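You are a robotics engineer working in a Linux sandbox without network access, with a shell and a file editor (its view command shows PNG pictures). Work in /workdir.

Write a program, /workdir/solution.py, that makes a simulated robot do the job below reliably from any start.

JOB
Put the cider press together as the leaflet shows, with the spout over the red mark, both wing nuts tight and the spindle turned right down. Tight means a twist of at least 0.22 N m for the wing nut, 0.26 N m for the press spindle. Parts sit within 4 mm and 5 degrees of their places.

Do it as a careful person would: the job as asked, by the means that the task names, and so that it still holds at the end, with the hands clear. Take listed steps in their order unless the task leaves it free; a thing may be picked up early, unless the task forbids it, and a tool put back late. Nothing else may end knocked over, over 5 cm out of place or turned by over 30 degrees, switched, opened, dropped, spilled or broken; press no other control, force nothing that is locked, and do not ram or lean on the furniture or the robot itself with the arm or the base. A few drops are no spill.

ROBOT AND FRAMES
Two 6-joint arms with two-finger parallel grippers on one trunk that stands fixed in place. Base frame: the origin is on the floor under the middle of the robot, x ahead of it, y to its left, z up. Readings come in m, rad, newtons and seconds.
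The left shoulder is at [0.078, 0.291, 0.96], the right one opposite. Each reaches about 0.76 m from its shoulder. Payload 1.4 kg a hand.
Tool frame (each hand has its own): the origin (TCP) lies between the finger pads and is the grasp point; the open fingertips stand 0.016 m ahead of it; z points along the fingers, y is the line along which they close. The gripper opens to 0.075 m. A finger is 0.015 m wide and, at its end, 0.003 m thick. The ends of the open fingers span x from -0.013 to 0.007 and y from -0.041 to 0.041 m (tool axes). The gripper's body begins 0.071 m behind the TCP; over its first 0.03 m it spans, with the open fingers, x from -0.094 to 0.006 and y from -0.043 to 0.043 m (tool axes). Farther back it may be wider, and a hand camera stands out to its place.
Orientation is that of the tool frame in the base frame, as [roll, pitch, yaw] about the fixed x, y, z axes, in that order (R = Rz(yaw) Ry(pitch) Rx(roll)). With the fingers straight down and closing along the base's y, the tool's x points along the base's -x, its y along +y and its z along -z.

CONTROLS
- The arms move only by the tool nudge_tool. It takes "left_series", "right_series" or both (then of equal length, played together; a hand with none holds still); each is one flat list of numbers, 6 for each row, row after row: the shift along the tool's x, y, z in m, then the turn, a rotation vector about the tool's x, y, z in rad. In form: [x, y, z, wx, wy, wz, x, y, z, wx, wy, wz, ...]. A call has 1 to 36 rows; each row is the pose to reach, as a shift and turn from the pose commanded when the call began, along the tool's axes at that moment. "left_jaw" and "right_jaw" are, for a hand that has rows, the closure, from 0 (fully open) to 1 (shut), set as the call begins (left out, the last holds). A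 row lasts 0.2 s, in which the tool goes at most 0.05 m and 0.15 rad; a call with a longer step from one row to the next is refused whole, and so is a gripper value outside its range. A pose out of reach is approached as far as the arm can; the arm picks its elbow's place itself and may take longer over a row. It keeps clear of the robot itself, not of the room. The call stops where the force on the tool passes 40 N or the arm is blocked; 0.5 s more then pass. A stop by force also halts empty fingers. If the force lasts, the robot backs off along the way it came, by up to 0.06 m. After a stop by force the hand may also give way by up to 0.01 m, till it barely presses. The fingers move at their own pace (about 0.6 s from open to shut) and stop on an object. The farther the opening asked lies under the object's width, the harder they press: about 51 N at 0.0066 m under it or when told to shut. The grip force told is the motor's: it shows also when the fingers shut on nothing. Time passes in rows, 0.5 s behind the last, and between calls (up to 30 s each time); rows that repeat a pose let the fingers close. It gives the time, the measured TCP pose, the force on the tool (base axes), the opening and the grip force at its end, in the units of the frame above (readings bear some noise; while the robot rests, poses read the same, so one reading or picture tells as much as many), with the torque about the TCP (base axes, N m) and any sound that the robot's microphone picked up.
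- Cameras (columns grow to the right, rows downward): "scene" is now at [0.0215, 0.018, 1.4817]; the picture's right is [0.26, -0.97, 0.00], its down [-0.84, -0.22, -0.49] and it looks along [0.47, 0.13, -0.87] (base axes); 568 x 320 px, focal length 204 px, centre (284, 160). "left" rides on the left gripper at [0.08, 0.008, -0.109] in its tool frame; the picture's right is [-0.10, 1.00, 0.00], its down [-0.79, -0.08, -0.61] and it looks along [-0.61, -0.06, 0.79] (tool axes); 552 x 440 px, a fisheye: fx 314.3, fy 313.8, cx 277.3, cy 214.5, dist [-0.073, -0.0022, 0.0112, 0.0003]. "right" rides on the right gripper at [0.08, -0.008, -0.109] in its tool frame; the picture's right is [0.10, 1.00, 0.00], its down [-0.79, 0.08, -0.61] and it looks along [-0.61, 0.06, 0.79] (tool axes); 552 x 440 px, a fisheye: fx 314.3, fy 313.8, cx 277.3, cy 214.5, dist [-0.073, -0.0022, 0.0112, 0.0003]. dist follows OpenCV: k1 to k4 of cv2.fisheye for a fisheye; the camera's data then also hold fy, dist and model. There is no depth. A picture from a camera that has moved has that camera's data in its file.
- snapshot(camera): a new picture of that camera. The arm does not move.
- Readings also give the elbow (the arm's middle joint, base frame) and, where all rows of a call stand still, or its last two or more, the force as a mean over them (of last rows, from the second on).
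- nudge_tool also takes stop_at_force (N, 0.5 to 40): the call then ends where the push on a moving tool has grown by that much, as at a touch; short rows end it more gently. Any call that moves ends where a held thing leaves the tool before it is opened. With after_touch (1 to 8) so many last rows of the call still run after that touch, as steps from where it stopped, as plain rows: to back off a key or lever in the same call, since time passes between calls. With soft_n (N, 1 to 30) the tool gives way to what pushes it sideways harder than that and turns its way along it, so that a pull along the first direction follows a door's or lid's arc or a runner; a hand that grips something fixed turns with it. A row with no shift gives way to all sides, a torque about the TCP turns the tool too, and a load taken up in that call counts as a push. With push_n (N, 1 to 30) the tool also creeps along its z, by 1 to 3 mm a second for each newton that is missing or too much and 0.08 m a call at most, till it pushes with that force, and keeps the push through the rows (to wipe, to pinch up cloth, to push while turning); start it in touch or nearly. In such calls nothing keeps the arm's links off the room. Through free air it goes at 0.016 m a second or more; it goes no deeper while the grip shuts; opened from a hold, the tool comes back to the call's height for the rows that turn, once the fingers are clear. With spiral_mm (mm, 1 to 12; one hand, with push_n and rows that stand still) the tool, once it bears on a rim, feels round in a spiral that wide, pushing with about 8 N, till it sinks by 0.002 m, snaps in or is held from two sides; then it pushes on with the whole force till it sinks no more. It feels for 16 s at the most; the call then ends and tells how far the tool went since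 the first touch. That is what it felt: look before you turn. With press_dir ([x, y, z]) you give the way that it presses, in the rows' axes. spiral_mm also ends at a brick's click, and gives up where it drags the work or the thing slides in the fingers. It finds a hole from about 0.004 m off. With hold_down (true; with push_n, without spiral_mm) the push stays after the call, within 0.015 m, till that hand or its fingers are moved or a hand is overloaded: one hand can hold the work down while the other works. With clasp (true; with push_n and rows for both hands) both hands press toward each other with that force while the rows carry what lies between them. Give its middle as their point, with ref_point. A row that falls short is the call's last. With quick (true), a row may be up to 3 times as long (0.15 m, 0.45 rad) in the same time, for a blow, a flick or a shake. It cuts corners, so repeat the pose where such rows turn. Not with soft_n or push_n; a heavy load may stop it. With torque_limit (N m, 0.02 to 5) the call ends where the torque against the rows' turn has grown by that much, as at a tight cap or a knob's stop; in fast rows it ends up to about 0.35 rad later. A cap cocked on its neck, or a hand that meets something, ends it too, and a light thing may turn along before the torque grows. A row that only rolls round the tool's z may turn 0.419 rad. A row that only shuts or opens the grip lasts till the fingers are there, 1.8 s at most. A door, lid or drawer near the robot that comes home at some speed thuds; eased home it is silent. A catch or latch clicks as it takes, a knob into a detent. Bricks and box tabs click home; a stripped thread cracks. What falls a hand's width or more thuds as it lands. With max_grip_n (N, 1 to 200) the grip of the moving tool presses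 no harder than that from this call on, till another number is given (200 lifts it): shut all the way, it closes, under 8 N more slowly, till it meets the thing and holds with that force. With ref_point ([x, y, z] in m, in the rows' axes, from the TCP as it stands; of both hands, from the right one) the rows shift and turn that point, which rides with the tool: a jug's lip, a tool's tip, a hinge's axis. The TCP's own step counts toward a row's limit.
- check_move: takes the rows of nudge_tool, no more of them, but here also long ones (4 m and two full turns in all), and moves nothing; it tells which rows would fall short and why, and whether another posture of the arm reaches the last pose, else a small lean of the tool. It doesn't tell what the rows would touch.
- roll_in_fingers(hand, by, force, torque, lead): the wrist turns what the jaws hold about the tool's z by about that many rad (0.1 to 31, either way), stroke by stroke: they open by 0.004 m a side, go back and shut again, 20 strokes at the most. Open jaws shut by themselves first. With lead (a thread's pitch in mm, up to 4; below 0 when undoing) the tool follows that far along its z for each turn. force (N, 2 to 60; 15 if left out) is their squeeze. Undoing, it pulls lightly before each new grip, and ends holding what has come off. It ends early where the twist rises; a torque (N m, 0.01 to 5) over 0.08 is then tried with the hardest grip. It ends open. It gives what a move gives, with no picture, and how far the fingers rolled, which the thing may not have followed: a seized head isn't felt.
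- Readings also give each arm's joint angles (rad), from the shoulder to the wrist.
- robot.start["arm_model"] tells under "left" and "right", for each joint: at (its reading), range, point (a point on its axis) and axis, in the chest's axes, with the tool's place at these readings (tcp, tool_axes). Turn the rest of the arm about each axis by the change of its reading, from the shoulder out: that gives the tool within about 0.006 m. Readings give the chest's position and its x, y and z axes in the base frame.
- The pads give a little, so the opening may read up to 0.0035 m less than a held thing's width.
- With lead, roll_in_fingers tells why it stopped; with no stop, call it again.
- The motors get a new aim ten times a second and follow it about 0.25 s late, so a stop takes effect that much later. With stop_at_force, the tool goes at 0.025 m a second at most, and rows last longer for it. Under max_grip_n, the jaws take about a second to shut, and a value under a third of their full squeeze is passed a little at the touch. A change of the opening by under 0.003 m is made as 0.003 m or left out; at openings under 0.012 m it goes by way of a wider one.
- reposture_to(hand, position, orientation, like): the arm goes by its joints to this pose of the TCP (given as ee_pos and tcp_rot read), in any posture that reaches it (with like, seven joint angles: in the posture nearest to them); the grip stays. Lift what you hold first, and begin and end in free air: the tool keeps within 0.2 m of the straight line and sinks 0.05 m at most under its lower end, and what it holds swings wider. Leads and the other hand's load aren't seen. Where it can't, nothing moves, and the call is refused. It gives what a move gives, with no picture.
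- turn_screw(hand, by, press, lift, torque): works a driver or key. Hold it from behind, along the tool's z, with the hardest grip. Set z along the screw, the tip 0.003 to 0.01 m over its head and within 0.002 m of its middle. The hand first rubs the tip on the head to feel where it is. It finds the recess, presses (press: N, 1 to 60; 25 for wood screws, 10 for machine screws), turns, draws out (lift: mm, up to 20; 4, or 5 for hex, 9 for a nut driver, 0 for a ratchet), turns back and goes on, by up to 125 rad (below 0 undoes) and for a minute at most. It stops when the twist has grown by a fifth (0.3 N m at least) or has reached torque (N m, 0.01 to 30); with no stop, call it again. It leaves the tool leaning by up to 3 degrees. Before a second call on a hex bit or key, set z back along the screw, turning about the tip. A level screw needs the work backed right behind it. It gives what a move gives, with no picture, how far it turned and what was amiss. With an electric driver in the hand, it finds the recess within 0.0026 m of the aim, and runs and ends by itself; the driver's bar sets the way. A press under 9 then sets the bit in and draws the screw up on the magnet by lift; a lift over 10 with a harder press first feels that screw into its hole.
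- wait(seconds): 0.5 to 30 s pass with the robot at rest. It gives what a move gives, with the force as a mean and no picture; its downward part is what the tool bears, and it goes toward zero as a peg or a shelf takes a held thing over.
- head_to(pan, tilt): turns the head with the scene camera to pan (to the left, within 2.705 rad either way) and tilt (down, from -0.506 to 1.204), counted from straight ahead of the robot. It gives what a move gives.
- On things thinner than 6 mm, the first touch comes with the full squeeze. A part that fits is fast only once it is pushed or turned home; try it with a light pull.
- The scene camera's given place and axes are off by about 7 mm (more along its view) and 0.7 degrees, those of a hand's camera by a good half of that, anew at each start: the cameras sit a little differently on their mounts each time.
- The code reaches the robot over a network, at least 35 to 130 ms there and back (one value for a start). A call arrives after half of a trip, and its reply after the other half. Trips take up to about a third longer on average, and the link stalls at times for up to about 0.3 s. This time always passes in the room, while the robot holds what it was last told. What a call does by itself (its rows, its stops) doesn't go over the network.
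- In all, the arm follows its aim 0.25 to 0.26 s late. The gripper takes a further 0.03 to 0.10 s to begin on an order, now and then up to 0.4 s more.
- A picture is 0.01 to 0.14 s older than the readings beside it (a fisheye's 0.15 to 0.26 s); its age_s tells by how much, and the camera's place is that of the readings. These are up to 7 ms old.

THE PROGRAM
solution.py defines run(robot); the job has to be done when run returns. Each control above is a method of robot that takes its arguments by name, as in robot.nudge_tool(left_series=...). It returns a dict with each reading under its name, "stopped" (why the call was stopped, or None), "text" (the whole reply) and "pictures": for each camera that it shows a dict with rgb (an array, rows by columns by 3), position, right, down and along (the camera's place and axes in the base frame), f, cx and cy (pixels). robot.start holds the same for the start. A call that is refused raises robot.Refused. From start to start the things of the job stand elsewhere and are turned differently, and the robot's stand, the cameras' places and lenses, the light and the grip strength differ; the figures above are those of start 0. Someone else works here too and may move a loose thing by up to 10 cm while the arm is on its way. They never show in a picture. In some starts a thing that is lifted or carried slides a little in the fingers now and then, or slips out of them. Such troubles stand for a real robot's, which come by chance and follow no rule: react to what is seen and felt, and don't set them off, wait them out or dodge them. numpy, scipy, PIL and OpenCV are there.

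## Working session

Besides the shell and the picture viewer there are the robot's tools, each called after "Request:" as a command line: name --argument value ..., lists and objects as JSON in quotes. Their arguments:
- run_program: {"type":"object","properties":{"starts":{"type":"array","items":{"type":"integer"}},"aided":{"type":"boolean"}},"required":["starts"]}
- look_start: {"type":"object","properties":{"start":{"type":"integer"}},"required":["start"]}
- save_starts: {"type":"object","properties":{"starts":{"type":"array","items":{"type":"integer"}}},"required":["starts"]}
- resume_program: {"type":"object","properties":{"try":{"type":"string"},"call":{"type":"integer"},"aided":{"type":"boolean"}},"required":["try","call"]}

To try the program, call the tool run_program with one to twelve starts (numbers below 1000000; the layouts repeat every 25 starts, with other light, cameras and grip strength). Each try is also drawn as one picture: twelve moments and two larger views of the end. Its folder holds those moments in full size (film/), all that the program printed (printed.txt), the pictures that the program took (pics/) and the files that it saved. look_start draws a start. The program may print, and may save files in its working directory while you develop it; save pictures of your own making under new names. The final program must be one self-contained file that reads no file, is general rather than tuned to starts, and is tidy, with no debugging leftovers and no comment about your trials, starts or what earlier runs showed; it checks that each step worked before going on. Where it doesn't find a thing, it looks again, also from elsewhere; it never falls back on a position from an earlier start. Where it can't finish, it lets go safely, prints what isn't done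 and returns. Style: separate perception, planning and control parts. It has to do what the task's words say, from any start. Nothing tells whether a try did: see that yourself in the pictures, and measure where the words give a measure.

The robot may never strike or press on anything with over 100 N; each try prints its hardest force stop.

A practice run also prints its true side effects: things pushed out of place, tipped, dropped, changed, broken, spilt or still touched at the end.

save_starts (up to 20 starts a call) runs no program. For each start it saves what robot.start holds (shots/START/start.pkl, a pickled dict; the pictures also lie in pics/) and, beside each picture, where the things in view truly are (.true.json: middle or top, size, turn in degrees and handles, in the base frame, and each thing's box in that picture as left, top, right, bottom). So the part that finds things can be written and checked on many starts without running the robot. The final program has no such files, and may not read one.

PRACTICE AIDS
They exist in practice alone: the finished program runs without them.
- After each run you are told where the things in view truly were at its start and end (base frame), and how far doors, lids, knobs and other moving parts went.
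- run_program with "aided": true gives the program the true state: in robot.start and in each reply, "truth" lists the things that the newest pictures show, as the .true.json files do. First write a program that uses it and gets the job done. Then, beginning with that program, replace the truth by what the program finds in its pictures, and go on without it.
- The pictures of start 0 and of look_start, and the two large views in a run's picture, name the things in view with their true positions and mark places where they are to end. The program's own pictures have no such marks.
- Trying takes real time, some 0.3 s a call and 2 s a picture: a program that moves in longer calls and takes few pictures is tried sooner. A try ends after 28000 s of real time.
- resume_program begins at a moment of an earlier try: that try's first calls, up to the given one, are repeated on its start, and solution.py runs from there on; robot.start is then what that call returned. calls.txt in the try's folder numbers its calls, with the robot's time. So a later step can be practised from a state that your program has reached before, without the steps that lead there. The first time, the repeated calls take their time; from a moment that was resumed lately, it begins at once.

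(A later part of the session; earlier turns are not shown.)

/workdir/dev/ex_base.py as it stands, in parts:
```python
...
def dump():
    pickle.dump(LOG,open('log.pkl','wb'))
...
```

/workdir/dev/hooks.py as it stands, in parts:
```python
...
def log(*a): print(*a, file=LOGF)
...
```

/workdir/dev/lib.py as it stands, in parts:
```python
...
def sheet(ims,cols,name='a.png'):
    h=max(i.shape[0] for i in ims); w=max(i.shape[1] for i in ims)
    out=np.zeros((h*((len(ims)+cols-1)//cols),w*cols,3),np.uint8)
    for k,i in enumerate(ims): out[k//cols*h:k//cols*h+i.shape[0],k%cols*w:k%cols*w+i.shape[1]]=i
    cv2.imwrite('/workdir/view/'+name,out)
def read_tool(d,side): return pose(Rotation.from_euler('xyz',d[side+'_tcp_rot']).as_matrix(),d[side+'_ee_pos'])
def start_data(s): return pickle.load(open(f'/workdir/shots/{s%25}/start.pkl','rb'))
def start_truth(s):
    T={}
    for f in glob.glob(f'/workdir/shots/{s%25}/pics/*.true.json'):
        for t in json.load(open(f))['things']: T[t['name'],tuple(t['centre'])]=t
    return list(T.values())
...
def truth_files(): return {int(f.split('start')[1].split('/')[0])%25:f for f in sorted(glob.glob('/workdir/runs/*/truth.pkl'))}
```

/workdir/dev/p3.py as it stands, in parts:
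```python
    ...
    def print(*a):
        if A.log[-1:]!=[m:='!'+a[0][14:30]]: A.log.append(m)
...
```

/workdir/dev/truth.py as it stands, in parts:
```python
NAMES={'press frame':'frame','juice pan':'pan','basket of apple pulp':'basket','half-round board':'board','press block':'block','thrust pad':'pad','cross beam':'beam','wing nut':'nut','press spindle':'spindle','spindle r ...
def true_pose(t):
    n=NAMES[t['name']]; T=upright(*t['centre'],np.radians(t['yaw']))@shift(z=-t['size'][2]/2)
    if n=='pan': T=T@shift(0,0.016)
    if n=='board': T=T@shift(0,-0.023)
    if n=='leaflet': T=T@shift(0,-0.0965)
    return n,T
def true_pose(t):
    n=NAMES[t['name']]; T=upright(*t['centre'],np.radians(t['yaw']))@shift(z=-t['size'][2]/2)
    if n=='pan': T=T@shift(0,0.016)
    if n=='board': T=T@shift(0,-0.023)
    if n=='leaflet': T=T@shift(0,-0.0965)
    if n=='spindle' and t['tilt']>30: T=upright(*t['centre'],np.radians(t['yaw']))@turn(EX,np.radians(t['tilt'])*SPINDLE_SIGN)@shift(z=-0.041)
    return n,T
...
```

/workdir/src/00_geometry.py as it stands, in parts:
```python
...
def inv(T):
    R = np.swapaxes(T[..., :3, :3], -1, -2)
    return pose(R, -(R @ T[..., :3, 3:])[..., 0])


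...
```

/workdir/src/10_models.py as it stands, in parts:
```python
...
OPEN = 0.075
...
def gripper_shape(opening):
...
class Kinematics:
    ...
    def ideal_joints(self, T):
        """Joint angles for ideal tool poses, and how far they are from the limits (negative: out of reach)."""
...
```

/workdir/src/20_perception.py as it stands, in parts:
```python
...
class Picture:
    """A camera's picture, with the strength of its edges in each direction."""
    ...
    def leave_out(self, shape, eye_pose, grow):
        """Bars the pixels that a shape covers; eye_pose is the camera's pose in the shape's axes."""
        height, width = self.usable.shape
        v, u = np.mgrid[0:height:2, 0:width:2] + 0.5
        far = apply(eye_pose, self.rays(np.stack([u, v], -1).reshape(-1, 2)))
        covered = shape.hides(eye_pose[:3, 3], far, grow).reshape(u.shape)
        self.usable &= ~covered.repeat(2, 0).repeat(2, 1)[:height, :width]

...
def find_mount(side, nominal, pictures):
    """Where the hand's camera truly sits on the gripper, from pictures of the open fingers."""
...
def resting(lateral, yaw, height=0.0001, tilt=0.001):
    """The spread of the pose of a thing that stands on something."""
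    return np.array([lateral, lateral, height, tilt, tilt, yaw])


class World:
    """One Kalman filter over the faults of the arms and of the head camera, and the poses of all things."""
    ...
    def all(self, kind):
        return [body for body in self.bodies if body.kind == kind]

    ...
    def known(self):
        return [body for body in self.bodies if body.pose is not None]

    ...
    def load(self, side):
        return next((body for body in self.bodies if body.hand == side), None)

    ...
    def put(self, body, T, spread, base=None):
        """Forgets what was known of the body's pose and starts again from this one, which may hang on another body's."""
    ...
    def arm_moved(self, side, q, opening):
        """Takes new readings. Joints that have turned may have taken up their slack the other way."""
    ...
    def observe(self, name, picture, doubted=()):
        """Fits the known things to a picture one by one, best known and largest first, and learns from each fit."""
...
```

```bash
cd /workdir && cat dev/lib.py dev/hooks.py dev/seed.py dev/ex5.py dev/ex11.py dev/l.sh dev/o.py dev/fake.py dev/p3.py par.sh
```

```text
"""dev helpers: loads the production sources into this namespace"""
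import glob,pickle,json,time,sys,os
for _f in sorted(glob.glob('/workdir/src/[0-9]*.py')): exec(compile(open(_f).read(),_f,'exec'))
exec(open('/workdir/dev/truth.py').read())
np.set_printoptions(precision=3,suppress=True,linewidth=170)
def overlay(pic,items,scale=2,crop=None):
    im=np.clip(255*(pic.rgb[:,:,::-1]/255.)**0.75,0,255).astype(np.uint8)
    im=cv2.resize(im,None,fx=scale,fy=scale,interpolation=cv2.INTER_CUBIC)
    for i,(shape,M) in enumerate(items):
        o=Outline(pic,shape,M,items[:i]+items[i+1:])
        if not len(o): continue
        px,n,off,w=o.match(M,1.5)
        for p,ww in zip((px+0.5)*scale-0.5,w):
            u,v=int(round(p[0])),int(round(p[1]))
            im[max(v-1,0):v+1,max(u-1,0):u+1]=(0,255,0) if ww>0.3 else (255,0,255)
    if crop is not None: im=im[int(crop[1]*scale):int(crop[3]*scale),int(crop[0]*scale):int(crop[2]*scale)]
    return im
def sheet(ims,cols,name='a.png'):
    h=max(i.shape[0] for i in ims); w=max(i.shape[1] for i in ims)
    out=np.zeros((h*((len(ims)+cols-1)//cols),w*cols,3),np.uint8)
    for k,i in enumerate(ims): out[k//cols*h:k//cols*h+i.shape[0],k%cols*w:k%cols*w+i.shape[1]]=i
    cv2.imwrite('/workdir/view/'+name,out)
def read_tool(d,side): return pose(Rotation.from_euler('xyz',d[side+'_tcp_rot']).as_matrix(),d[side+'_ee_pos'])
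def start_data(s): return pickle.load(open(f'/workdir/shots/{s%25}/start.pkl','rb'))
def start_truth(s):
    T={}
    for f in glob.glob(f'/workdir/shots/{s%25}/pics/*.true.json'):
        for t in json.load(open(f))['things']: T[t['name'],tuple(t['centre'])]=t
    return list(T.values())
def layout_world(f):
    W=World()
    for t in pickle.load(open(f,'rb')):
        n,T=true_pose(t); b=[b for b in W.all(n) if b.pose is None][0]; W.put(b,T,resting(0.001,0.01))
    for s,a in W.arms.items():
        T=shift(0.22,0.5*a.sign,1.06)@turn(EZ,0.9*a.sign)@turn(EY,np.pi-0.2); W.arm_moved(s,a.ideal_joints(T)[0],OPEN)
    return W
def load_world(W, d):
    for s, a in W.arms.items(): a.faults = d['faults'][s]
    W.mounts, W.joints, W.openings, W.head_fault, W.covariance = d['mounts'], d['joints'], d['openings'], d['head'], d['cov']
    for b, v in zip(W.bodies, d['bodies']): vars(b).update(v)
    return W
def state(run,n):
    return load_world(World(),pickle.load(open(f'/workdir/runs/{run}/state/{n:03d}.pkl' if isinstance(n,int) else f'/workdir/runs/{run}/state/{n}.pkl','rb'))[0])
def run_picture(run,n):
    """the picture of the snapshot with my call number n"""
    calls=sorted(int(os.path.basename(f)[:3]) for f in glob.glob(f'/workdir/runs/{run}/ov/*.jpg'))
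    files=sorted(f for f in glob.glob(f'/workdir/runs/{run}/pics/*.json') if not os.path.basename(f).startswith('000') and 'true' not in f)
    f=files[len(files)-len(calls)+calls.index(n)]
    d=json.load(open(f)); d['rgb']=cv2.imread(f[:-5]+'.png')[:,:,::-1]
    return Picture(d)
def top_view(W,title='',s=650):
    im=np.full((int(0.85*s),int(1.15*s),3),255,np.uint8)
    def px(X): return np.stack([(0.65-X[...,1])*s,(0.9-X[...,0])*s],-1)
    for b in W.known():
        for p in px(apply(W.place_of(b),b.shape.samples[:,0])): cv2.circle(im,(int(p[0]),int(p[1])),0,(0,0,200) if b.kind=='spindle' else (0,0,0))
    for a in W.arms.values():
        c=px(a.base).astype(int); cv2.circle(im,tuple(c),4,(200,0,0),-1)
        for r in (0.4,0.6): cv2.circle(im,tuple(c),int(r*s),(220,200,200),1)
    cv2.line(im,(0,int(0.74*s)),(2000,int(0.74*s)),(0,150,0)); cv2.putText(im,title,(5,20),0,0.7,(0,0,255),2)
    return im
def truth_files(): return {int(f.split('start')[1].split('/')[0])%25:f for f in sorted(glob.glob('/workdir/runs/*/truth.pkl'))}


# ---- dev hooks: logging, overlays, state dumps
import pickle, os, time, traceback
np.set_printoptions(precision=1, suppress=True, linewidth=200)
exec(open('/workdir/dev/truth.py').read())
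LOGF = open('log.txt', 'w', buffering=1)
def log(*a): print(*a, file=LOGF)
def overlay(pic, items, scale=2):
    im = np.clip(255 * (pic.rgb[:, :, ::-1] / 255.) ** 0.75, 0, 255).astype(np.uint8)
    im = cv2.resize(im, None, fx=scale, fy=scale, interpolation=cv2.INTER_CUBIC)
    for i, (shape, M) in enumerate(items):
        o = Outline(pic, shape, M, items[:i] + items[i + 1:])
        if not len(o): continue
        px, n, off, w = o.match(M, 1.5)
        for p, ww in zip((px + 0.5) * scale - 0.5, w):
            u, v = int(round(p[0])), int(round(p[1]))
            im[max(v - 1, 0):v + 1, max(u - 1, 0):u + 1] = (0, 255, 0) if ww > 0.3 else (255, 0, 255)
    return im
class Spy:
    def __init__(s, robot, n=0): s.r = robot; s.start = robot.start; s.Refused = robot.Refused; s.n = n; s.truth = None; s.t = 0; s.verbose = False
    def __getattr__(s, name):
        def call(**k):
            r = getattr(s.r, name)(**k); s.n += 1; s.t = r.get('time', s.t)
            if name == 'snapshot': s.truth = r.get('truth'); s.last = r
            side = 'left' if 'left_series' in k or k.get('hand') == 'left' else 'right'
            if name in ('nudge_tool', 'roll_in_fingers'):
                rows = np.array(k.get(side + '_series', [0] * 6)).reshape(-1, 6)
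                o = {a.replace(side + '_', ''): (round(b, 2) if isinstance(b, float) else b) for a, b in k.items() if 'series' not in a and a != 'press_dir'}
                extra = [l for l in r['text'].split('\n') if not l.startswith(('left', 'right', 'time', 'chest', 'head'))]
                log(f"#{s.n} {s.t:.0f}s {side[0]} n{len(rows)}", rows[-1, :3] * 1e3, rows[-1, 3:] / DEG, o or '', 'F', np.array(r[side + '_force']).round().astype(int), 'M', r[side + '_moment'], 'w', round(r[side + '_gripper_width'] * 1e3, 1), (r['stopped'] or '')[:60], r.get('sound') or '', [e[:80] for e in extra if not e.startswith('stopped')] or '')
            if s.verbose and name != 'snapshot': log('   TEXT', r['text'][:0], {k: v for k, v in r.items() if not k.startswith(('left_', 'right_', 'chest', 'head', 'time', 'text', 'pictures', 'truth')) and v})
            return r
        return call
os.makedirs('ov', exist_ok=True); os.makedirs('state', exist_ok=True)
SPY = None
def dump_world(W): return dict(faults={s: a.faults for s, a in W.arms.items()}, mounts=W.mounts, joints=W.joints, openings=W.openings, head=W.head_fault, cov=W.covariance.astype(np.float64), bodies=[{k: v for k, v in vars(b).items() if k != 'shape'} for b in W.bodies])
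def load_world(W, d):
    for s, a in W.arms.items(): a.faults = d['faults'][s]
    W.mounts, W.joints, W.openings, W.head_fault, W.covariance = d['mounts'], d['joints'], d['openings'], d['head'], d['cov']
    for b, v in zip(W.bodies, d['bodies']): vars(b).update(v)
_observe = World.observe
def observe(W, name, picture, only=()):
    before = {b: W.place_of(b) for b in W.known()}; t = time.process_time()
    pickle.dump((dump_world(W), name, [W.bodies.index(b) for b in only or []]), open(f'state/{SPY.n:03d}.pkl', 'wb'))
    _observe(W, name, picture, only)
    log(f'  see#{SPY.n}', ' '.join(f"{b.kind[:3]}{'*' * bool(b.hand)}{b.support:.2f}" + (f"({gap(before[b], W.place_of(b))[0] * 1e3:.1f}mm,{gap(before[b], W.place_of(b))[1] / DEG:.1f})" if b.hand or gap(before[b], W.place_of(b))[0] > 0.001 else '') for b in W.known() if b.support is not None), f'{time.process_time() - t:.1f}s')
    cv2.imwrite(f'ov/{SPY.n:03d}.jpg', overlay(picture, [(b.shape, M) for b, (M, _) in W.expected(name, picture).items()])[:700], [cv2.IMWRITE_JPEG_QUALITY, 88])
World.observe = observe
def truth_report(W, kinds):
    tr = SPY.truth or []
    for t in tr:
        if NAMES.get(t['name']) in kinds and t['tilt'] < 30:
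            n, T = true_pose(t); b = min(W.all(n), key=lambda b: gap(W.place_of(b), T)[0]); F = [true_pose(u)[1] for u in tr if u['name'] == 'press frame'] or [W['frame'].pose]
            log('  TRUE', n, 'in frame', (inv(F[0]) @ T)[:3, 3] * 1e3, round(yaw_of(inv(F[0]) @ T) / DEG), 'tilt', t['tilt'], 'est', (inv(W['frame'].pose) @ W.place_of(b))[:3, 3] * 1e3, round(yaw_of(inv(W['frame'].pose) @ W.place_of(b)) / DEG))
def save(A, tag):
    pickle.dump((dump_world(A.world), {s: {k: v for k, v in vars(h).items() if k in ('aim', 'reading', 'nominal_mount', 'opening', 'force', 'moment')} for s, h in A.hands.items()}, A.world.ground, SPY.n, getattr(A, 'extra', None)), open(f'state/{tag}.pkl', 'wb'))
    log('== saved', tag, 'call', SPY.n)
def restore(robot, path):
    global SPY
    w, hands, table, n, extra = pickle.load(open(path, 'rb'))
    SPY = Spy(robot, n); SPY.start = pickle.load(open('/workdir/shots/0/start.pkl', 'rb'))
    A = Assembly(SPY); load_world(A.world, w); A.grasp = select(grasps_of('nut'), 0); A.world.ground = table; A.extra = extra
    for s, h in A.hands.items(): vars(h).update(hands[s])
    return A
def begin(robot):
    global SPY
    SPY = Spy(robot)
    return Assembly(SPY)
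def rel(A, b):
    T = inv(A.world['frame'].pose) @ A.world.place_of(b); return f"{(T[:3, 3] * 1e3).round(1)} yaw {yaw_of(T) / DEG:.0f} tilt {tilt_of(T) / DEG:.1f}"
def true_rel(A, b):
    tr = [true_pose(t) for t in SPY.truth or [] if t['name'] in NAMES]; F = [T for n, T in tr if n == 'frame'] or [A.world['frame'].pose]
    mine = [T for n, T in tr if n == b.kind]
    if not mine or b.pose is None: return ''
    T = inv(F[0]) @ min(mine, key=lambda T: gap(T, A.world.place_of(b))[0]); return f"TRUE {(T[:3, 3] * 1e3).round().astype(int)} yaw {yaw_of(T) / DEG:.0f} tilt {tilt_of(T) / DEG:.0f}"
def traced(cls, name, show):
    f = getattr(cls, name)
    def g(s, *a, **k):
        t = time.process_time()
        try: r = f(s, *a, **k)
        except Trouble as e: log(f'!! {name}: {e}'); raise
        text = show(s, r, *a)
        if text: log(f'> {name}', text, f'({time.process_time() - t:.0f}s)' if cls is not Assembly and time.process_time() - t > 1.5 else '')
        return r
    setattr(cls, name, g)
def gtext(side, g, T=np.eye(4)): return f'{side[0]} w{g.width * 1e3:.0f} lean {180 - tilt_of(T @ g.pose) / DEG:.0f}'
traced(Planner, 'transfer', lambda s, r, b, *a: b.kind + ' ' + (gtext(r.side, r.grasp, b.pose) + f' final {r.final}' if r else 'NONE'))
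traced(Planner, 'stroke', lambda s, r, b, *a: gtext(r[0], r[1]) + f' run {r[2] / DEG:.0f}')
traced(Route, 'find', lambda s, r: '')
traced(Assembly, 'line_up', lambda s, r, h, b, *a: rel(s, b))
traced(Assembly, 'enters', lambda s, r, h, b, *a: f'{r} ' + rel(s, b))
traced(Assembly, 'let_go', lambda s, r, h, b, *a: f'{b.kind} ' + rel(s, b) + ' ' + true_rel(s, b))
traced(Assembly, 'see_screw', lambda s, r, h, b, *a: rel(s, b) + ' ' + true_rel(s, b))
traced(Assembly, 'twist', lambda s, r, h, b, *a: f'{r[0] / DEG:.0f} of {a[0] / DEG:.0f} limit {a[2]} firm {r[1]}')
traced(Assembly, 'fit', lambda s, r, b: (save(s, f'fit{s.world.bodies.index(b)}'), f'{b.kind} done at {SPY.t:.0f}s')[1])

def joint_way(h, *tools):
    c = [h.joints] + [h.arm.joints(T)[0] for T in tools]
    h.travel(np.vstack([np.linspace(a, b, 30)[1:] for a, b in zip(c, c[1:])]))
def seed(A):
    W = A.world; robot = A.robot; shots = []; T = {}
    for s, h in A.hands.items():
        p = h.tool[:3, 3]
        joint_way(h, h.arm.overhead(p[0], p[1], max(p[2], 1.03)), h.arm.overhead(0.22, 0.5 * h.arm.sign, 1.06))
    for s, spots in (('right', [(0.26, -0.28), (0.5, -0.26), (0.55, -0.06), (0.41, -0.04), (0.26, -0.04)]), ('left', [(0.35, 0.45), (0.55, 0.3), (0.42, 0.15), (0.27, 0.15)])):
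        h = A.hands[s]; mine = []
        for x, y in spots:
            joint_way(h, h.arm.overhead(x, y, 1.02, 0)); mine.append((s, h.look(), h.joints))
            for t in SPY.truth:
                if t['name'] in NAMES: T[t['name'], tuple(np.round(t['centre'], 2))] = t
        W.mounts[s] = find_mount(s, h.nominal_mount, [m[1] for m in mine[:3]]); shots += mine
        if s == 'right': joint_way(h, h.arm.overhead(0.22, 0.5 * h.arm.sign, 1.06))
    for t in T.values():
        n, P = true_pose(t); b = [b for b in W.all(n) if b.pose is None]
        if b: W.put(b[0], P, resting(0.0007, 0.01))
    pickle.dump(list(T.values()), open('truth.pkl', 'wb')); W.table()
    now = dict(W.joints)
    for s, p, q in shots:
        W.arm_moved(s, q, OPEN); p.leave_out(gripper_shape(OPEN), W.mounts[s], 0.0015); W.observe(s, p)
    for s, q in now.items(): W.arm_moved(s, q, OPEN)


def run(robot):
    A = begin(robot); W = A.world
    try:
        seed(A); save(A, 'survey')
        for i, b in enumerate([W['pan'], W['basket']] + W.all('board') + [W['block'], W['pad'], W['beam']]):
            log('== fit', b.kind); A.fit(b); truth_report(W, [b.kind]); save(A, f'{i}{b.kind}')
    except Exception:
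        log(traceback.format_exc()); print(traceback.format_exc()[-300:])

def run(robot):
    A = restore(robot, '/workdir/runs/012_start8/state/6beam.pkl'); W = A.world; stroke = A.stroke; n = [0]
    def limited(*a):
        n[0] += 1
        if n[0] > 9: raise KeyError('enough')
        return stroke(*a)
    A.stroke = limited
    try:
        A.fit(W['spindle'])
    except Exception:
        log(traceback.format_exc())
#!/bin/bash
# l.sh run_dir [grep -v pattern]: condensed log
grep -v "^#\|see#\|^  File\|^    \|^== saved\|^$${2:+\|$2}" /workdir/runs/$1/log.txt | sed 's/  */ /g; s/\[ /[/g; s/ \]/]/g' | cut -c1-130
"""o.py SCALE COLS run:n[,n..][@x0,y0,x1,y1] ..."""
import sys,cv2,glob,numpy as np
sc=float(sys.argv[1]); cols=int(sys.argv[2]); ims=[]
for a in sys.argv[3:]:
    run,rest=a.split(':'); ns,_,crop=rest.partition('@'); r,s=run.split('_')
    for n in ns.split(','):
        im=cv2.imread(f'/workdir/runs/{int(r):03d}_start{s}/ov/{int(n):03d}.jpg')
        if crop: x0,y0,x1,y1=map(int,crop.split(',')); im=im[y0:y1,x0:x1]
        im=cv2.resize(im,None,fx=sc,fy=sc,interpolation=cv2.INTER_AREA if sc<1 else cv2.INTER_CUBIC)
        cv2.putText(im,n,(5,20),0,0.7,(0,255,255),2); ims.append(im)
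h=max(i.shape[0] for i in ims); w=max(i.shape[1] for i in ims)
out=np.zeros((h*((len(ims)+cols-1)//cols),w*cols,3),np.uint8)
for k,i in enumerate(ims): out[k//cols*h:k//cols*h+i.shape[0],k%cols*w:k%cols*w+i.shape[1]]=i
cv2.imwrite('/workdir/view/a.png',out)
"""kinematic stand-in: perfect perception, no physics"""
exec(open('/workdir/dev/lib.py').read())
class Fake:
    Refused=RuntimeError
    def __init__(s):
        s.start=start_data(0); s.T={k:read_tool(s.start,k) for k in ('left','right')}; s.w={'left':OPEN,'right':OPEN}; s.t=0; s.n=0; s.looks=0; s.width=0
    def reply(s):
        r=dict(stopped=None,time=s.t,text='')
        for k,T in s.T.items(): r.update({k+'_ee_pos':T[:3,3],k+'_tcp_rot':Rotation.from_matrix(T[:3,:3]).as_euler('xyz'),k+'_force':[0,0,0],k+'_moment':[0,0,0],k+'_gripper_width':s.w[k]})
        return r
    def nudge_tool(s,**k):
        side='left' if 'left_series' in k else 'right'; rows=np.array(k[side+'_series']).reshape(-1,6); assert len(rows)<=36
        P=s.T[side]@from_twist(np.vstack([np.zeros(6),rows])); d,a=gap(P[:-1],P[1:]); assert d.max()<0.05 and a.max()<0.15,(d.max(),a.max())
        m=Kinematics(side).ideal_joints(P)[1].min(); assert m>-0.001,m
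        s.T[side]=P[-1]; s.t+=0.2*len(rows)+0.6; s.n+=1
        if side+'_jaw' in k: s.w[side]=max(OPEN*(1-k[side+'_jaw']),s.width if k[side+'_jaw']==1 else 0)
        return s.reply()
def fake_assembly(f):
    r=Fake(); A=Assembly(r); W=A.world
    for t in pickle.load(open(f,'rb')):
        n,T=true_pose(t); b=[b for b in W.all(n) if b.pose is None][0]; W.put(b,T,resting(0.001,0.01))
    W.table()
    for side,h in A.hands.items():
        r.T[side]=h.arm.overhead(0.22,0.5*h.arm.sign,1.06); h._read(r.reply()); h.aim=h.reading; W.mounts[side]=h.nominal_mount
    def observe(*d):
        r.looks+=1
        for b in W.known(): b.support=0.8
    W.observe=observe; W.doubt=lambda *a:0; A.picture=lambda h:1
    pinch,pick,twist=A.pinch,A.pick,A.twist; A.log=[]; A.strokes=0
    def p(hand,body,grasp): r.width=grasp.width; return pinch(hand,body,grasp)
    def q(hand,body,grasp,*a): A.log.append(hand.side[0]+f'{180-tilt_of(body.pose@grasp.pose)/DEG:.0f}'); return pick(hand,body,grasp,*a)
    def t(hand,body,*a): A.strokes+=1; return twist(hand,body,*a)[0], W.place_of(body)[2,3]-TABLE<THREADS[body.kind].home+0.0005
    A.pinch,A.pick,A.twist=p,q,t
    return A
exec(open('/workdir/dev/fake.py').read())
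import traceback,builtins
F=truth_files(); args=sys.argv[2:]; screws='s' in args; only=[a for a in args if a.isalpha() and a!='s']
for k in ([int(a) for a in args if a.isdigit()] or sorted(F))[int(sys.argv[1])::2]:
    A=fake_assembly(F[k]); W=A.world; t=time.time(); out=[]
    def print(*a):
        if A.log[-1:]!=[m:='!'+a[0][14:30]]: A.log.append(m)
    if not screws: A.screw_down=lambda b:0
    for b in [W['pan'],W['basket']]+W.all('board')+[W['block'],W['pad'],W['beam']]+W.all('nut')+[W['spindle']]:
        A.log.clear(); t1=time.time(); A.strokes=0
        try:
            if only and b.kind not in only: raise Trouble('skip')
            A.fit(b)
        except Exception as e:
            if not isinstance(e,Trouble): traceback.print_exc(limit=-3)
            A.log.append('X'); W.put(b,seats(W,b)[0][0],resting(0.001,0.01)); b.fitted=True
            for h in A.hands.values(): A.robot.T[h.side]=h.arm.overhead(0.22,0.5*h.arm.sign,1.06); h._read(A.robot.reply()); h.aim=h.reading
        if not only or b.kind in only: out.append(b.kind[:3]+' '+''.join(A.log)+(f'+{A.strokes}' if A.strokes>1 else '')+(f'({time.time()-t1:.0f}s)' if time.time()-t1>8 else ''))
    builtins.print(k,'|'.join(out),f'{time.time()-t:.0f}s sim {A.robot.t:.0f}s',flush=True)
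#!/bin/bash
# runs a dev script twice (arg 0 and 1) in parallel
export OMP_NUM_THREADS=1 OPENBLAS_NUM_THREADS=1; cd /workdir
timeout 570 python3 $1 0 "${@:2}" > /tmp/a0 2>&1 & timeout 570 python3 $1 1 "${@:2}" > /tmp/a1 2>&1; wait; cat /tmp/a0 /tmp/a1
```

```bash
cd /workdir && cat dev/truth.py dev/ex4.py && ls runs && for d in runs/0{07,08,12}*; do echo $d $(stat -c '%y' $d/pics/000_scene.png | cut -c12-19) $(stat -c '%y' $d/calls.txt | cut -c12-19) $(tail -1 $d/calls.txt | cut -c1-40) $(ls $d/pics/*.png | wc -l); done; python3 - <<'E'
import glob,json,collections
c=collections.Counter()
for s in range(25):
    names=set()
    for f in glob.glob(f'/workdir/shots/{s}/pics/*.true.json'):
        for t in json.load(open(f))['things']: names.add(t['name'])
    c.update(names)
print(c)
E
```

```text
NAMES={'press frame':'frame','juice pan':'pan','basket of apple pulp':'basket','half-round board':'board','press block':'block','thrust pad':'pad','cross beam':'beam','wing nut':'nut','press spindle':'spindle','spindle rest':'rest','leaflet':'leaflet'}
def true_pose(t):
    n=NAMES[t['name']]; T=upright(*t['centre'],np.radians(t['yaw']))@shift(z=-t['size'][2]/2)
    if n=='pan': T=T@shift(0,0.016)
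    if n=='board': T=T@shift(0,-0.023)
    if n=='leaflet': T=T@shift(0,-0.0965)
    return n,T
def true_pose(t):
    n=NAMES[t['name']]; T=upright(*t['centre'],np.radians(t['yaw']))@shift(z=-t['size'][2]/2)
    if n=='pan': T=T@shift(0,0.016)
    if n=='board': T=T@shift(0,-0.023)
    if n=='leaflet': T=T@shift(0,-0.0965)
    if n=='spindle' and t['tilt']>30: T=upright(*t['centre'],np.radians(t['yaw']))@turn(EX,np.radians(t['tilt'])*SPINDLE_SIGN)@shift(z=-0.041)
    return n,T
SPINDLE_SIGN=1


import pickle
def aimed(arm, p, roll=0, extra=0.0, side_lean=0):
    a = np.arctan2(*(np.array(p) - arm.base)[1::-1])
    leans = np.radians(np.arange(0, 90, 1.)) + extra
    T = shift(*p) @ turn(EZ, a) @ turn(EX, side_lean) @ turn(EY, -leans) @ turn(EZ, roll) @ turn(EY, np.pi)
    q, m = arm.ideal_joints(T)
    return q[np.argmax(m > 0.08)]

def run(robot):
    W = World(); H = {s: Hand(robot, W, s) for s in ('left', 'right')}
    LOG = []
    def snap(cam):
        d = robot.snapshot(camera=cam); LOG.append((cam, d['pictures'][cam], d.get('truth')))
    for c in ('scene', 'left', 'right'): LOG.append((c, robot.start['pictures'][c], robot.start.get('truth')))
    for s, h in H.items():
        p = h.reading[:3, 3]
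        up = aimed(h.arm, (p[0], p[1], max(p[2], 1.03)))
        h.travel([up, aimed(h.arm, (0.22, 0.52 * h.arm.sign, 1.06))])
    robot.head_to(pan=0.15, tilt=1.0); snap('scene')
    for s, spots in (('left', [(0.27, 0.45), (0.45, 0.45), (0.55, 0.35), (0.55, 0.15), (0.42, 0.15), (0.27, 0.15)]),
                     ('right', [(0.26, -0.28), (0.42, -0.28), (0.55, -0.26), (0.55, -0.06), (0.41, -0.04), (0.26, -0.04)])):
        h = H[s]
        for x, y in spots:
            p = np.array((x, y, 1.02)); a = np.arctan2(*(p - h.arm.base)[1::-1])
            h.travel([aimed(h.arm, p, roll=-a)]); snap(s)
        h.travel([aimed(h.arm, (0.22, 0.52 * h.arm.sign, 1.06))])
    pickle.dump(LOG, open('log.pkl', 'wb'))
    h = H['left']; q0 = aimed(h.arm, (0.47, 0.3, 1.0), roll=0.3, extra=0.1); h.travel([q0]); R = []
    d = np.array([0.002, 0.002, 0.002, 0.005, 0.005, 0.005])
    for k in [1, 2, 3, 4, 5, 4, 3, 2, 1, 0, -1, -2, -3, -3, -2, -1, 0, 1, 2, 2]:
        q = q0 + k * d
        h.send([h.arm.chain(q)[-1]] * 2); R.append((q, h.joints, h.force, h.moment, h.reply['time']))
    pickle.dump(R, open('steps.pkl', 'wb'))
    print(h.reply['text'])
    rng = np.random.default_rng(int(abs(robot.start['left_ee_pos'][0]) * 1e4))
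    for i in range(15):
        while True:
            p = rng.uniform((0.2, -0.1, 0.77), (0.6, 0.55, 1.05))
            T = shift(*p) @ turn(EZ, rng.uniform(-2, 2)) @ turn(EY, -rng.uniform(0, 1.4)) @ turn(EZ, rng.uniform(-3.1, 3.1)) @ turn(EY, np.pi)
            q, m = h.arm.ideal_joints(T)
            if m > 0.02: break
        r = robot.check_move(left_series=to_twist(inv(h.aim) @ T).tolist())
        print('CHK', p.round(2), q.round(2), r['text'][:300].replace('\n', ' | '))

002_start1
004_start1
005_start1
006_start1
007_start0
007_start2
007_start4
008_start26
008_start28
008_start30
008_start31
008_start32
008_start33
008_start38
008_start39
008_start41
008_start44
008_start45
008_start49
009_start0
009_start26
010_start0
011_start0
011_start10
011_start11
011_start9
012_start0
012_start12
012_start15
012_start8
013_start8
014_start8
015_start8
016_start8
017_start8
018_start8
019_start8
runs/007_start0 00:00:00 00:00:00 30 40.6 s nudge_tool 16
runs/007_start2 00:00:00 00:00:00 30 39.3 s nudge_tool 16
runs/007_start4 00:00:00 00:00:00 30 41.0 s nudge_tool 16
runs/008_start26 00:00:00 00:00:00 66 61.8 s check_move 16
runs/008_start28 00:00:00 00:00:00 66 64.1 s check_move 16
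runs/008_start30 00:00:00 00:00:00 66 68.5 s check_move 16
runs/008_start31 00:00:00 00:00:00 66 61.5 s check_move 16
runs/008_start32 00:00:00 00:00:00 66 65.7 s check_move 16
runs/008_start33 00:00:00 00:00:00 66 60.9 s check_move 16
runs/008_start38 00:00:00 00:00:00 66 65.0 s check_move 16
runs/008_start39 00:00:00 00:00:00 66 69.7 s check_move 16
runs/008_start41 00:00:00 00:00:00 66 69.1 s check_move 16
runs/008_start44 00:00:00 00:00:00 66 68.4 s check_move 16
runs/008_start45 00:00:00 00:00:00 66 64.9 s check_move 16
runs/008_start49 00:00:00 00:00:00 66 65.2 s check_move 16
runs/012_start0 00:00:00 00:00:00 160 284.9 s snapshot 57
runs/012_start12 00:00:00 00:00:00 29 50.2 s snapshot 15
runs/012_start15 00:00:00 00:00:00 198 350.1 s snapshot 69
runs/012_start8 00:00:00 00:00:00 193 384.1 s snapshot 68
Counter({'press block': 25, 'basket of apple pulp': 25, 'press frame': 25, 'thrust pad': 25, 'cross beam': 25, 'press spindle': 25, 'half-round board': 25, 'juice pan': 25, 'wing nut': 25, 'spindle rest': 20, 'leaflet': 2})
```

```bash
cd /workdir && python3 - <<'E'
exec(open('dev/lib.py').read())
ims=[start_data(s)['pictures']['scene']['rgb'][:,:,::-1] for s in (1,3,7,13,17,18,21,22,23)]
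sheet(ims,3)
E
```

```text
(no output)
```

View /workdir/view/a.png

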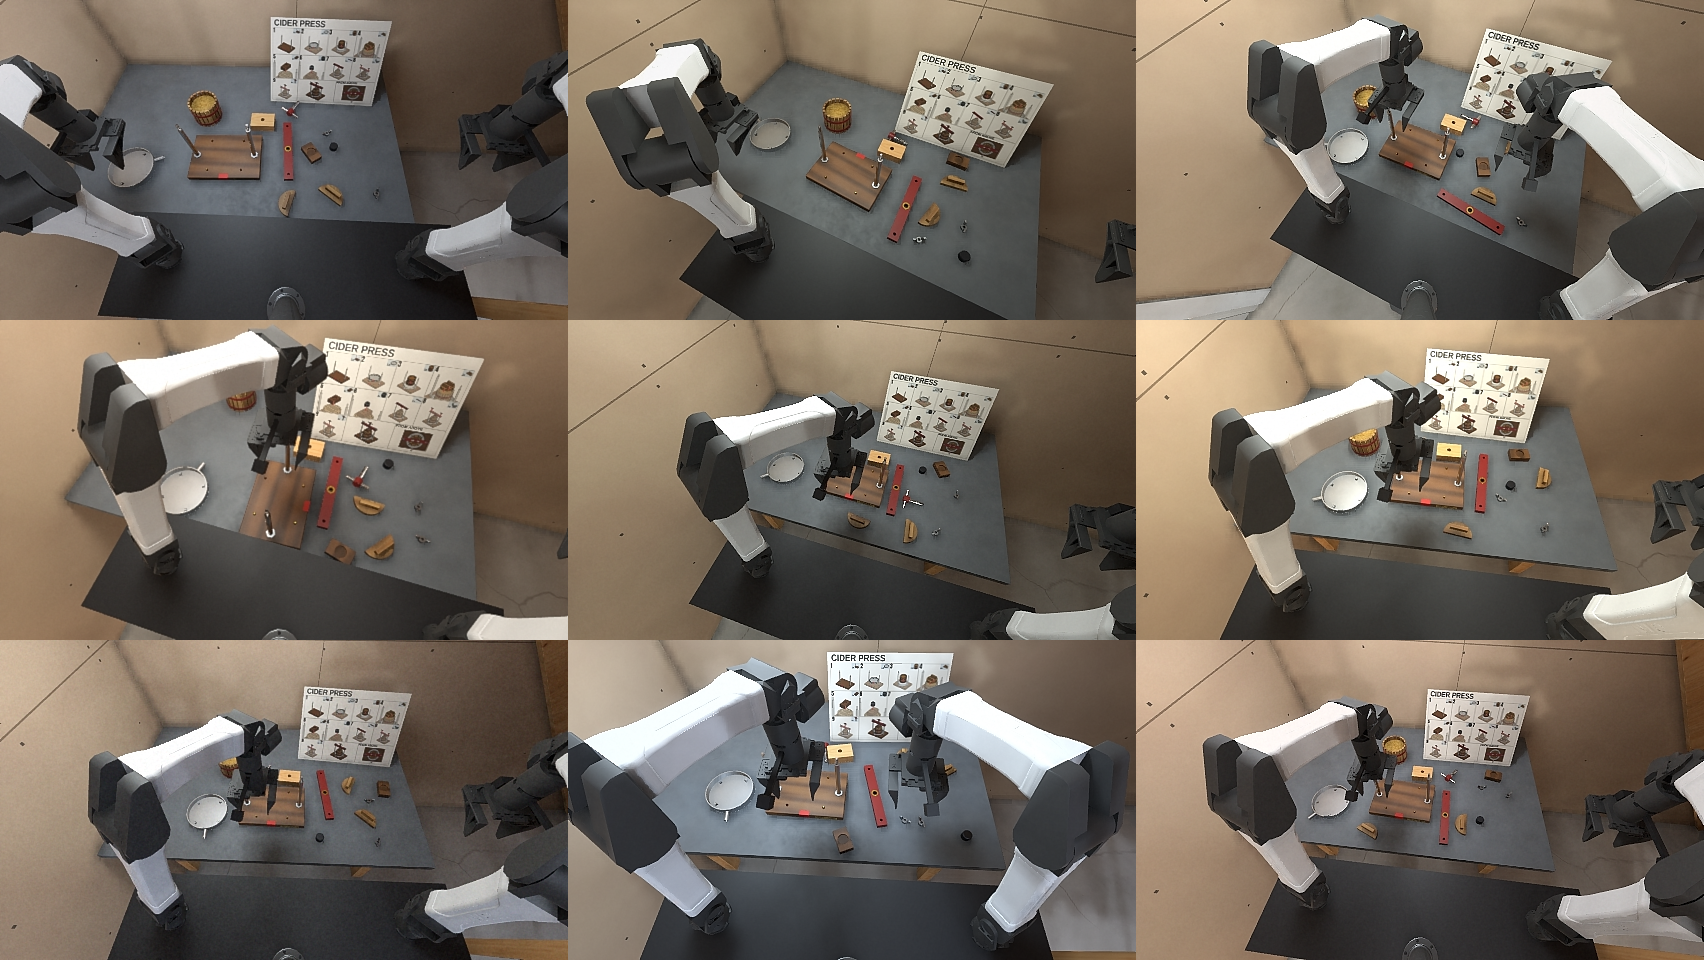

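```bash
cd /workdir && python3 - <<'E'
exec(open('dev/lib.py').read())
L=pickle.load(open('runs/008_start38/log.pkl','rb'))
print([l[0] for l in L])
ims=[l[1]['rgb'][:,:,::-1] for l in L[3:]]
ims=[cv2.resize(i,None,fx=0.8,fy=0.8,interpolation=cv2.INTER_AREA) for i in ims]
sheet(ims[1:],4)
E
```

```text
['scene', 'left', 'right', 'scene', 'left', 'left', 'left', 'left', 'left', 'left', 'right', 'right', 'right', 'right', 'right', 'right']
```

View /workdir/view/a.png

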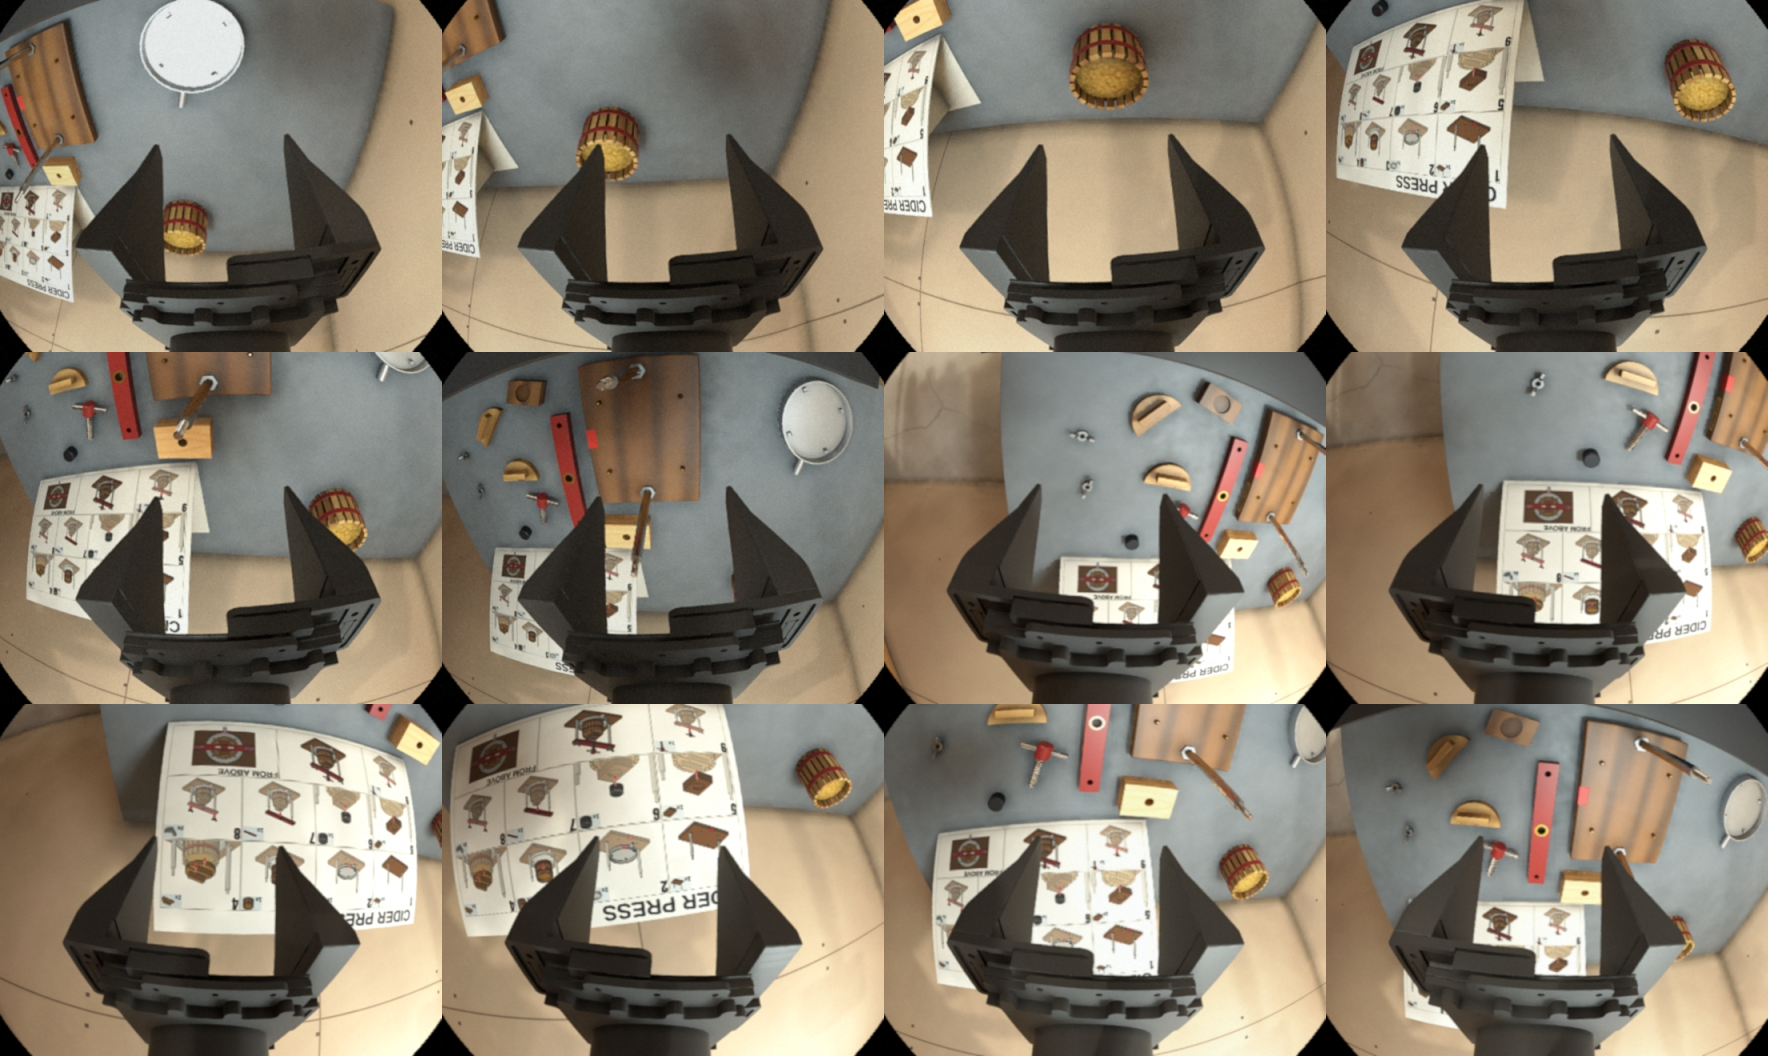

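```bash
mkdir -p /workdir/cache && cd /workdir && cat > dev/d0.py <<'E'
"""calibrates the stored survey pictures with the truth; caches camera poses"""
exec(open('/workdir/dev/lib.py').read())
runs=sorted(glob.glob('/workdir/runs/00[78]_start*'))
for r in runs[int(sys.argv[1])::2]:
    L=pickle.load(open(r+'/log.pkl','rb')); s=int(r.split('start')[1]); W=World(); T={}
    for _,_,tr in L:
        for t in tr or []:
            if t['name'] in NAMES: T[t['name'],tuple(np.round(t['centre'],2))]=t
    for t in T.values():
        n,P=true_pose(t); b=[b for b in W.all(n) if b.pose is None]
        if b: W.put(b[0],P,resting(0.0007,0.01))
    truth=[(b.kind,b.pose) for b in W.known()]
    S=start_data(0); out=[]
    nominal={k:inv(read_tool(S,k))@Picture(S['pictures'][k]).given for k in ('left','right')}
    pics=[(c,Picture(d)) for c,d,_ in L]
    for k in nominal: W.mounts[k]=find_mount(k,nominal[k],[p for c,p in pics[3:] if c==k][:3])
    for i in [3,9,8,4,5,15,14,10,11]:
        c,p=pics[i]
        if c!='scene':
            W.arm_moved(c,W.arms[c].ideal_joints(p.given@inv(nominal[c]))[0],OPEN); p.leave_out(gripper_shape(OPEN),W.mounts[c],0.0015)
        W.observe(c,p); out.append((i,c,p.pose,{j:b.support for j,b in enumerate(W.known())}))
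    pickle.dump((truth,out,W.mounts,nominal),open(f'/workdir/cache/cal{s}.pkl','wb'))
    print(s,len(truth),[round(np.mean([v for v in o[3].values() if v is not None]),2) for o in out],flush=True)
E
./par.sh dev/d0.py; python3 - <<'E'
exec(open('/workdir/dev/lib.py').read())
for s in range(25):
    for t in start_truth(s):
        if t['name']=='press spindle': print(s,np.round(t['centre'],3),t['tilt'],t['yaw'],end=' | ')
print()
F=truth_files()
for s,f in sorted(F.items()):
    for t in pickle.load(open(f,'rb')):
        if t['name']=='leaflet': print(s,np.round(true_pose(t)[1][:2,3],2),round(t['yaw']),end=' | ')
E
```

```text
0 13 [np.float64(0.74), np.float64(0.68), np.float64(0.58), np.float64(0.71), np.float64(0.74), np.float64(0.72), np.float64(0.73), np.float64(0.71), np.float64(0.74)]
4 13 [np.float64(0.71), np.float64(0.7), np.float64(0.73), np.float64(0.71), np.float64(0.75), np.float64(0.71), np.float64(0.72), np.float64(0.71), np.float64(0.7)]
28 13 [np.float64(0.7), np.float64(0.67), np.float64(0.72), np.float64(0.75), np.float64(0.7), np.float64(0.61), np.float64(0.63), np.float64(0.66), np.float64(0.64)]
31 13 [np.float64(0.7), np.float64(0.68), np.float64(0.7), np.float64(0.7), np.float64(0.73), np.float64(0.71), np.float64(0.72), np.float64(0.68), np.float64(0.69)]
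33 13 [np.float64(0.72), np.float64(0.73), np.float64(0.75), np.float64(0.72), np.float64(0.76), np.float64(0.68), np.float64(0.7), np.float64(0.75), np.float64(0.73)]
39 13 [np.float64(0.66), np.float64(0.69), np.float64(0.66), np.float64(0.69), np.float64(0.69), np.float64(0.71), np.float64(0.7), np.float64(0.68), np.float64(0.73)]
44 13 [np.float64(0.68), np.float64(0.68), np.float64(0.7), np.float64(0.7), np.float64(0.7), np.float64(0.64), np.float64(0.67), np.float64(0.66), np.float64(0.7)]
49 13 [np.float64(0.69), np.float64(0.73), np.float64(0.78), np.float64(0.65), np.float64(0.76), np.float64(0.7), np.float64(0.75), np.float64(0.69), np.float64(0.74)]
2 13 [np.float64(0.69), np.float64(0.67), np.float64(0.68), np.float64(0.72), np.float64(0.71), np.float64(0.67), np.float64(0.67), np.float64(0.71), np.float64(0.68)]
26 13 [np.float64(0.7), np.float64(0.64), np.float64(0.68), np.float64(0.64), np.float64(0.69), np.float64(0.61), np.float64(0.62), np.float64(0.72), np.float64(0.65)]
30 13 [np.float64(0.74), np.float64(0.67), np.float64(0.67), np.float64(0.67), np.float64(0.71), np.float64(0.61), np.float64(0.62), np.float64(0.59), np.float64(0.68)]
32 13 [np.float64(0.72), np.float64(0.73), np.float64(0.72), np.float64(0.76), np.float64(0.76), np.float64(0.62), np.float64(0.63), np.float64(0.69), np.float64(0.68)]
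38 13 [np.float64(0.71), np.float64(0.65), np.float64(0.64), np.float64(0.65), np.float64(0.77), np.float64(0.61), np.float64(0.62), np.float64(0.62), np.float64(0.63)]
41 13 [np.float64(0.73), np.float64(0.71), np.float64(0.68), np.float64(0.66), np.float64(0.72), np.float64(0.69), np.float64(0.68), np.float64(0.68), np.float64(0.7)]
45 13 [np.float64(0.69), np.float64(0.71), np.float64(0.7), np.float64(0.7), np.float64(0.7), np.float64(0.72), np.float64(0.69), np.float64(0.72), np.float64(0.69)]
0 [0.541 0.179 0.787] 0 -96.0 | 1 [ 0.639 -0.005  0.752] 87 -119.0 | 2 [0.699 0.064 0.751] 84 45.0 | 3 [0.626 0.11  0.751] 84 176.0 | 4 [0.594 0.15  0.781] 0 125.0 | 5 [0.631 0.084 0.751] 84 63.0 | 6 [0.606 0.22  0.781] 0 -96.0 | 7 [0.619 0.063 0.751] 84 -12.0 | 8 [0.608 0.009 0.751] 84 -113.0 | 9 [0.596 0.034 0.751] 84 78.0 | 10 [ 0.655 -0.05   0.751] 84 97.0 | 11 [0.685 0.095 0.751] 84 96.0 | 12 [ 0.637 -0.128  0.751] 84 -147.0 | 13 [ 0.461 -0.116  0.751] 84 -108.0 | 14 [0.535 0.036 0.781] 0 -2.0 | 15 [0.65  0.274 0.751] 84 56.0 | 16 [ 0.568 -0.003  0.751] 84 -103.0 | 17 [ 0.445 -0.11   0.751] 84 176.0 | 18 [0.625 0.062 0.751] 84 142.0 | 19 [0.675 0.066 0.781] 0 -89.0 | 20 [0.513 0.174 0.751] 84 -109.0 | 21 [0.62  0.094 0.751] 84 146.0 | 22 [0.641 0.122 0.751] 84 99.0 | 23 [ 0.624 -0.07   0.751] 84 -124.0 | 24 [0.528 0.285 0.751] 84 124.0 | 
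0 [ 0.61 -0.05] -89 | 1 [ 0.67 -0.12] -92 | 2 [ 0.77 -0.2 ] -89 | 3 [ 0.67 -0.07] -89 | 4 [ 0.66 -0.05] -94 | 5 [ 0.71 -0.2 ] -96 | 6 [0.67 0.02] -88 | 7 [ 0.67 -0.09] -90 | 8 [ 0.67 -0.03] -89 | 9 [ 0.67 -0.07] -90 | 10 [ 0.72 -0.07] -91 | 11 [ 0.73 -0.2 ] -90 | 12 [ 0.72 -0.16] -92 | 13 [ 0.58 -0.13] -86 | 14 [ 0.61 -0.06] -95 | 15 [ 0.7  -0.05] -88 | 16 [ 0.67 -0.05] -91 | 19 [ 0.73 -0.13] -89 | 20 [ 0.62 -0.09] -92 | 24 [0.61 0.09] -87 | 
```

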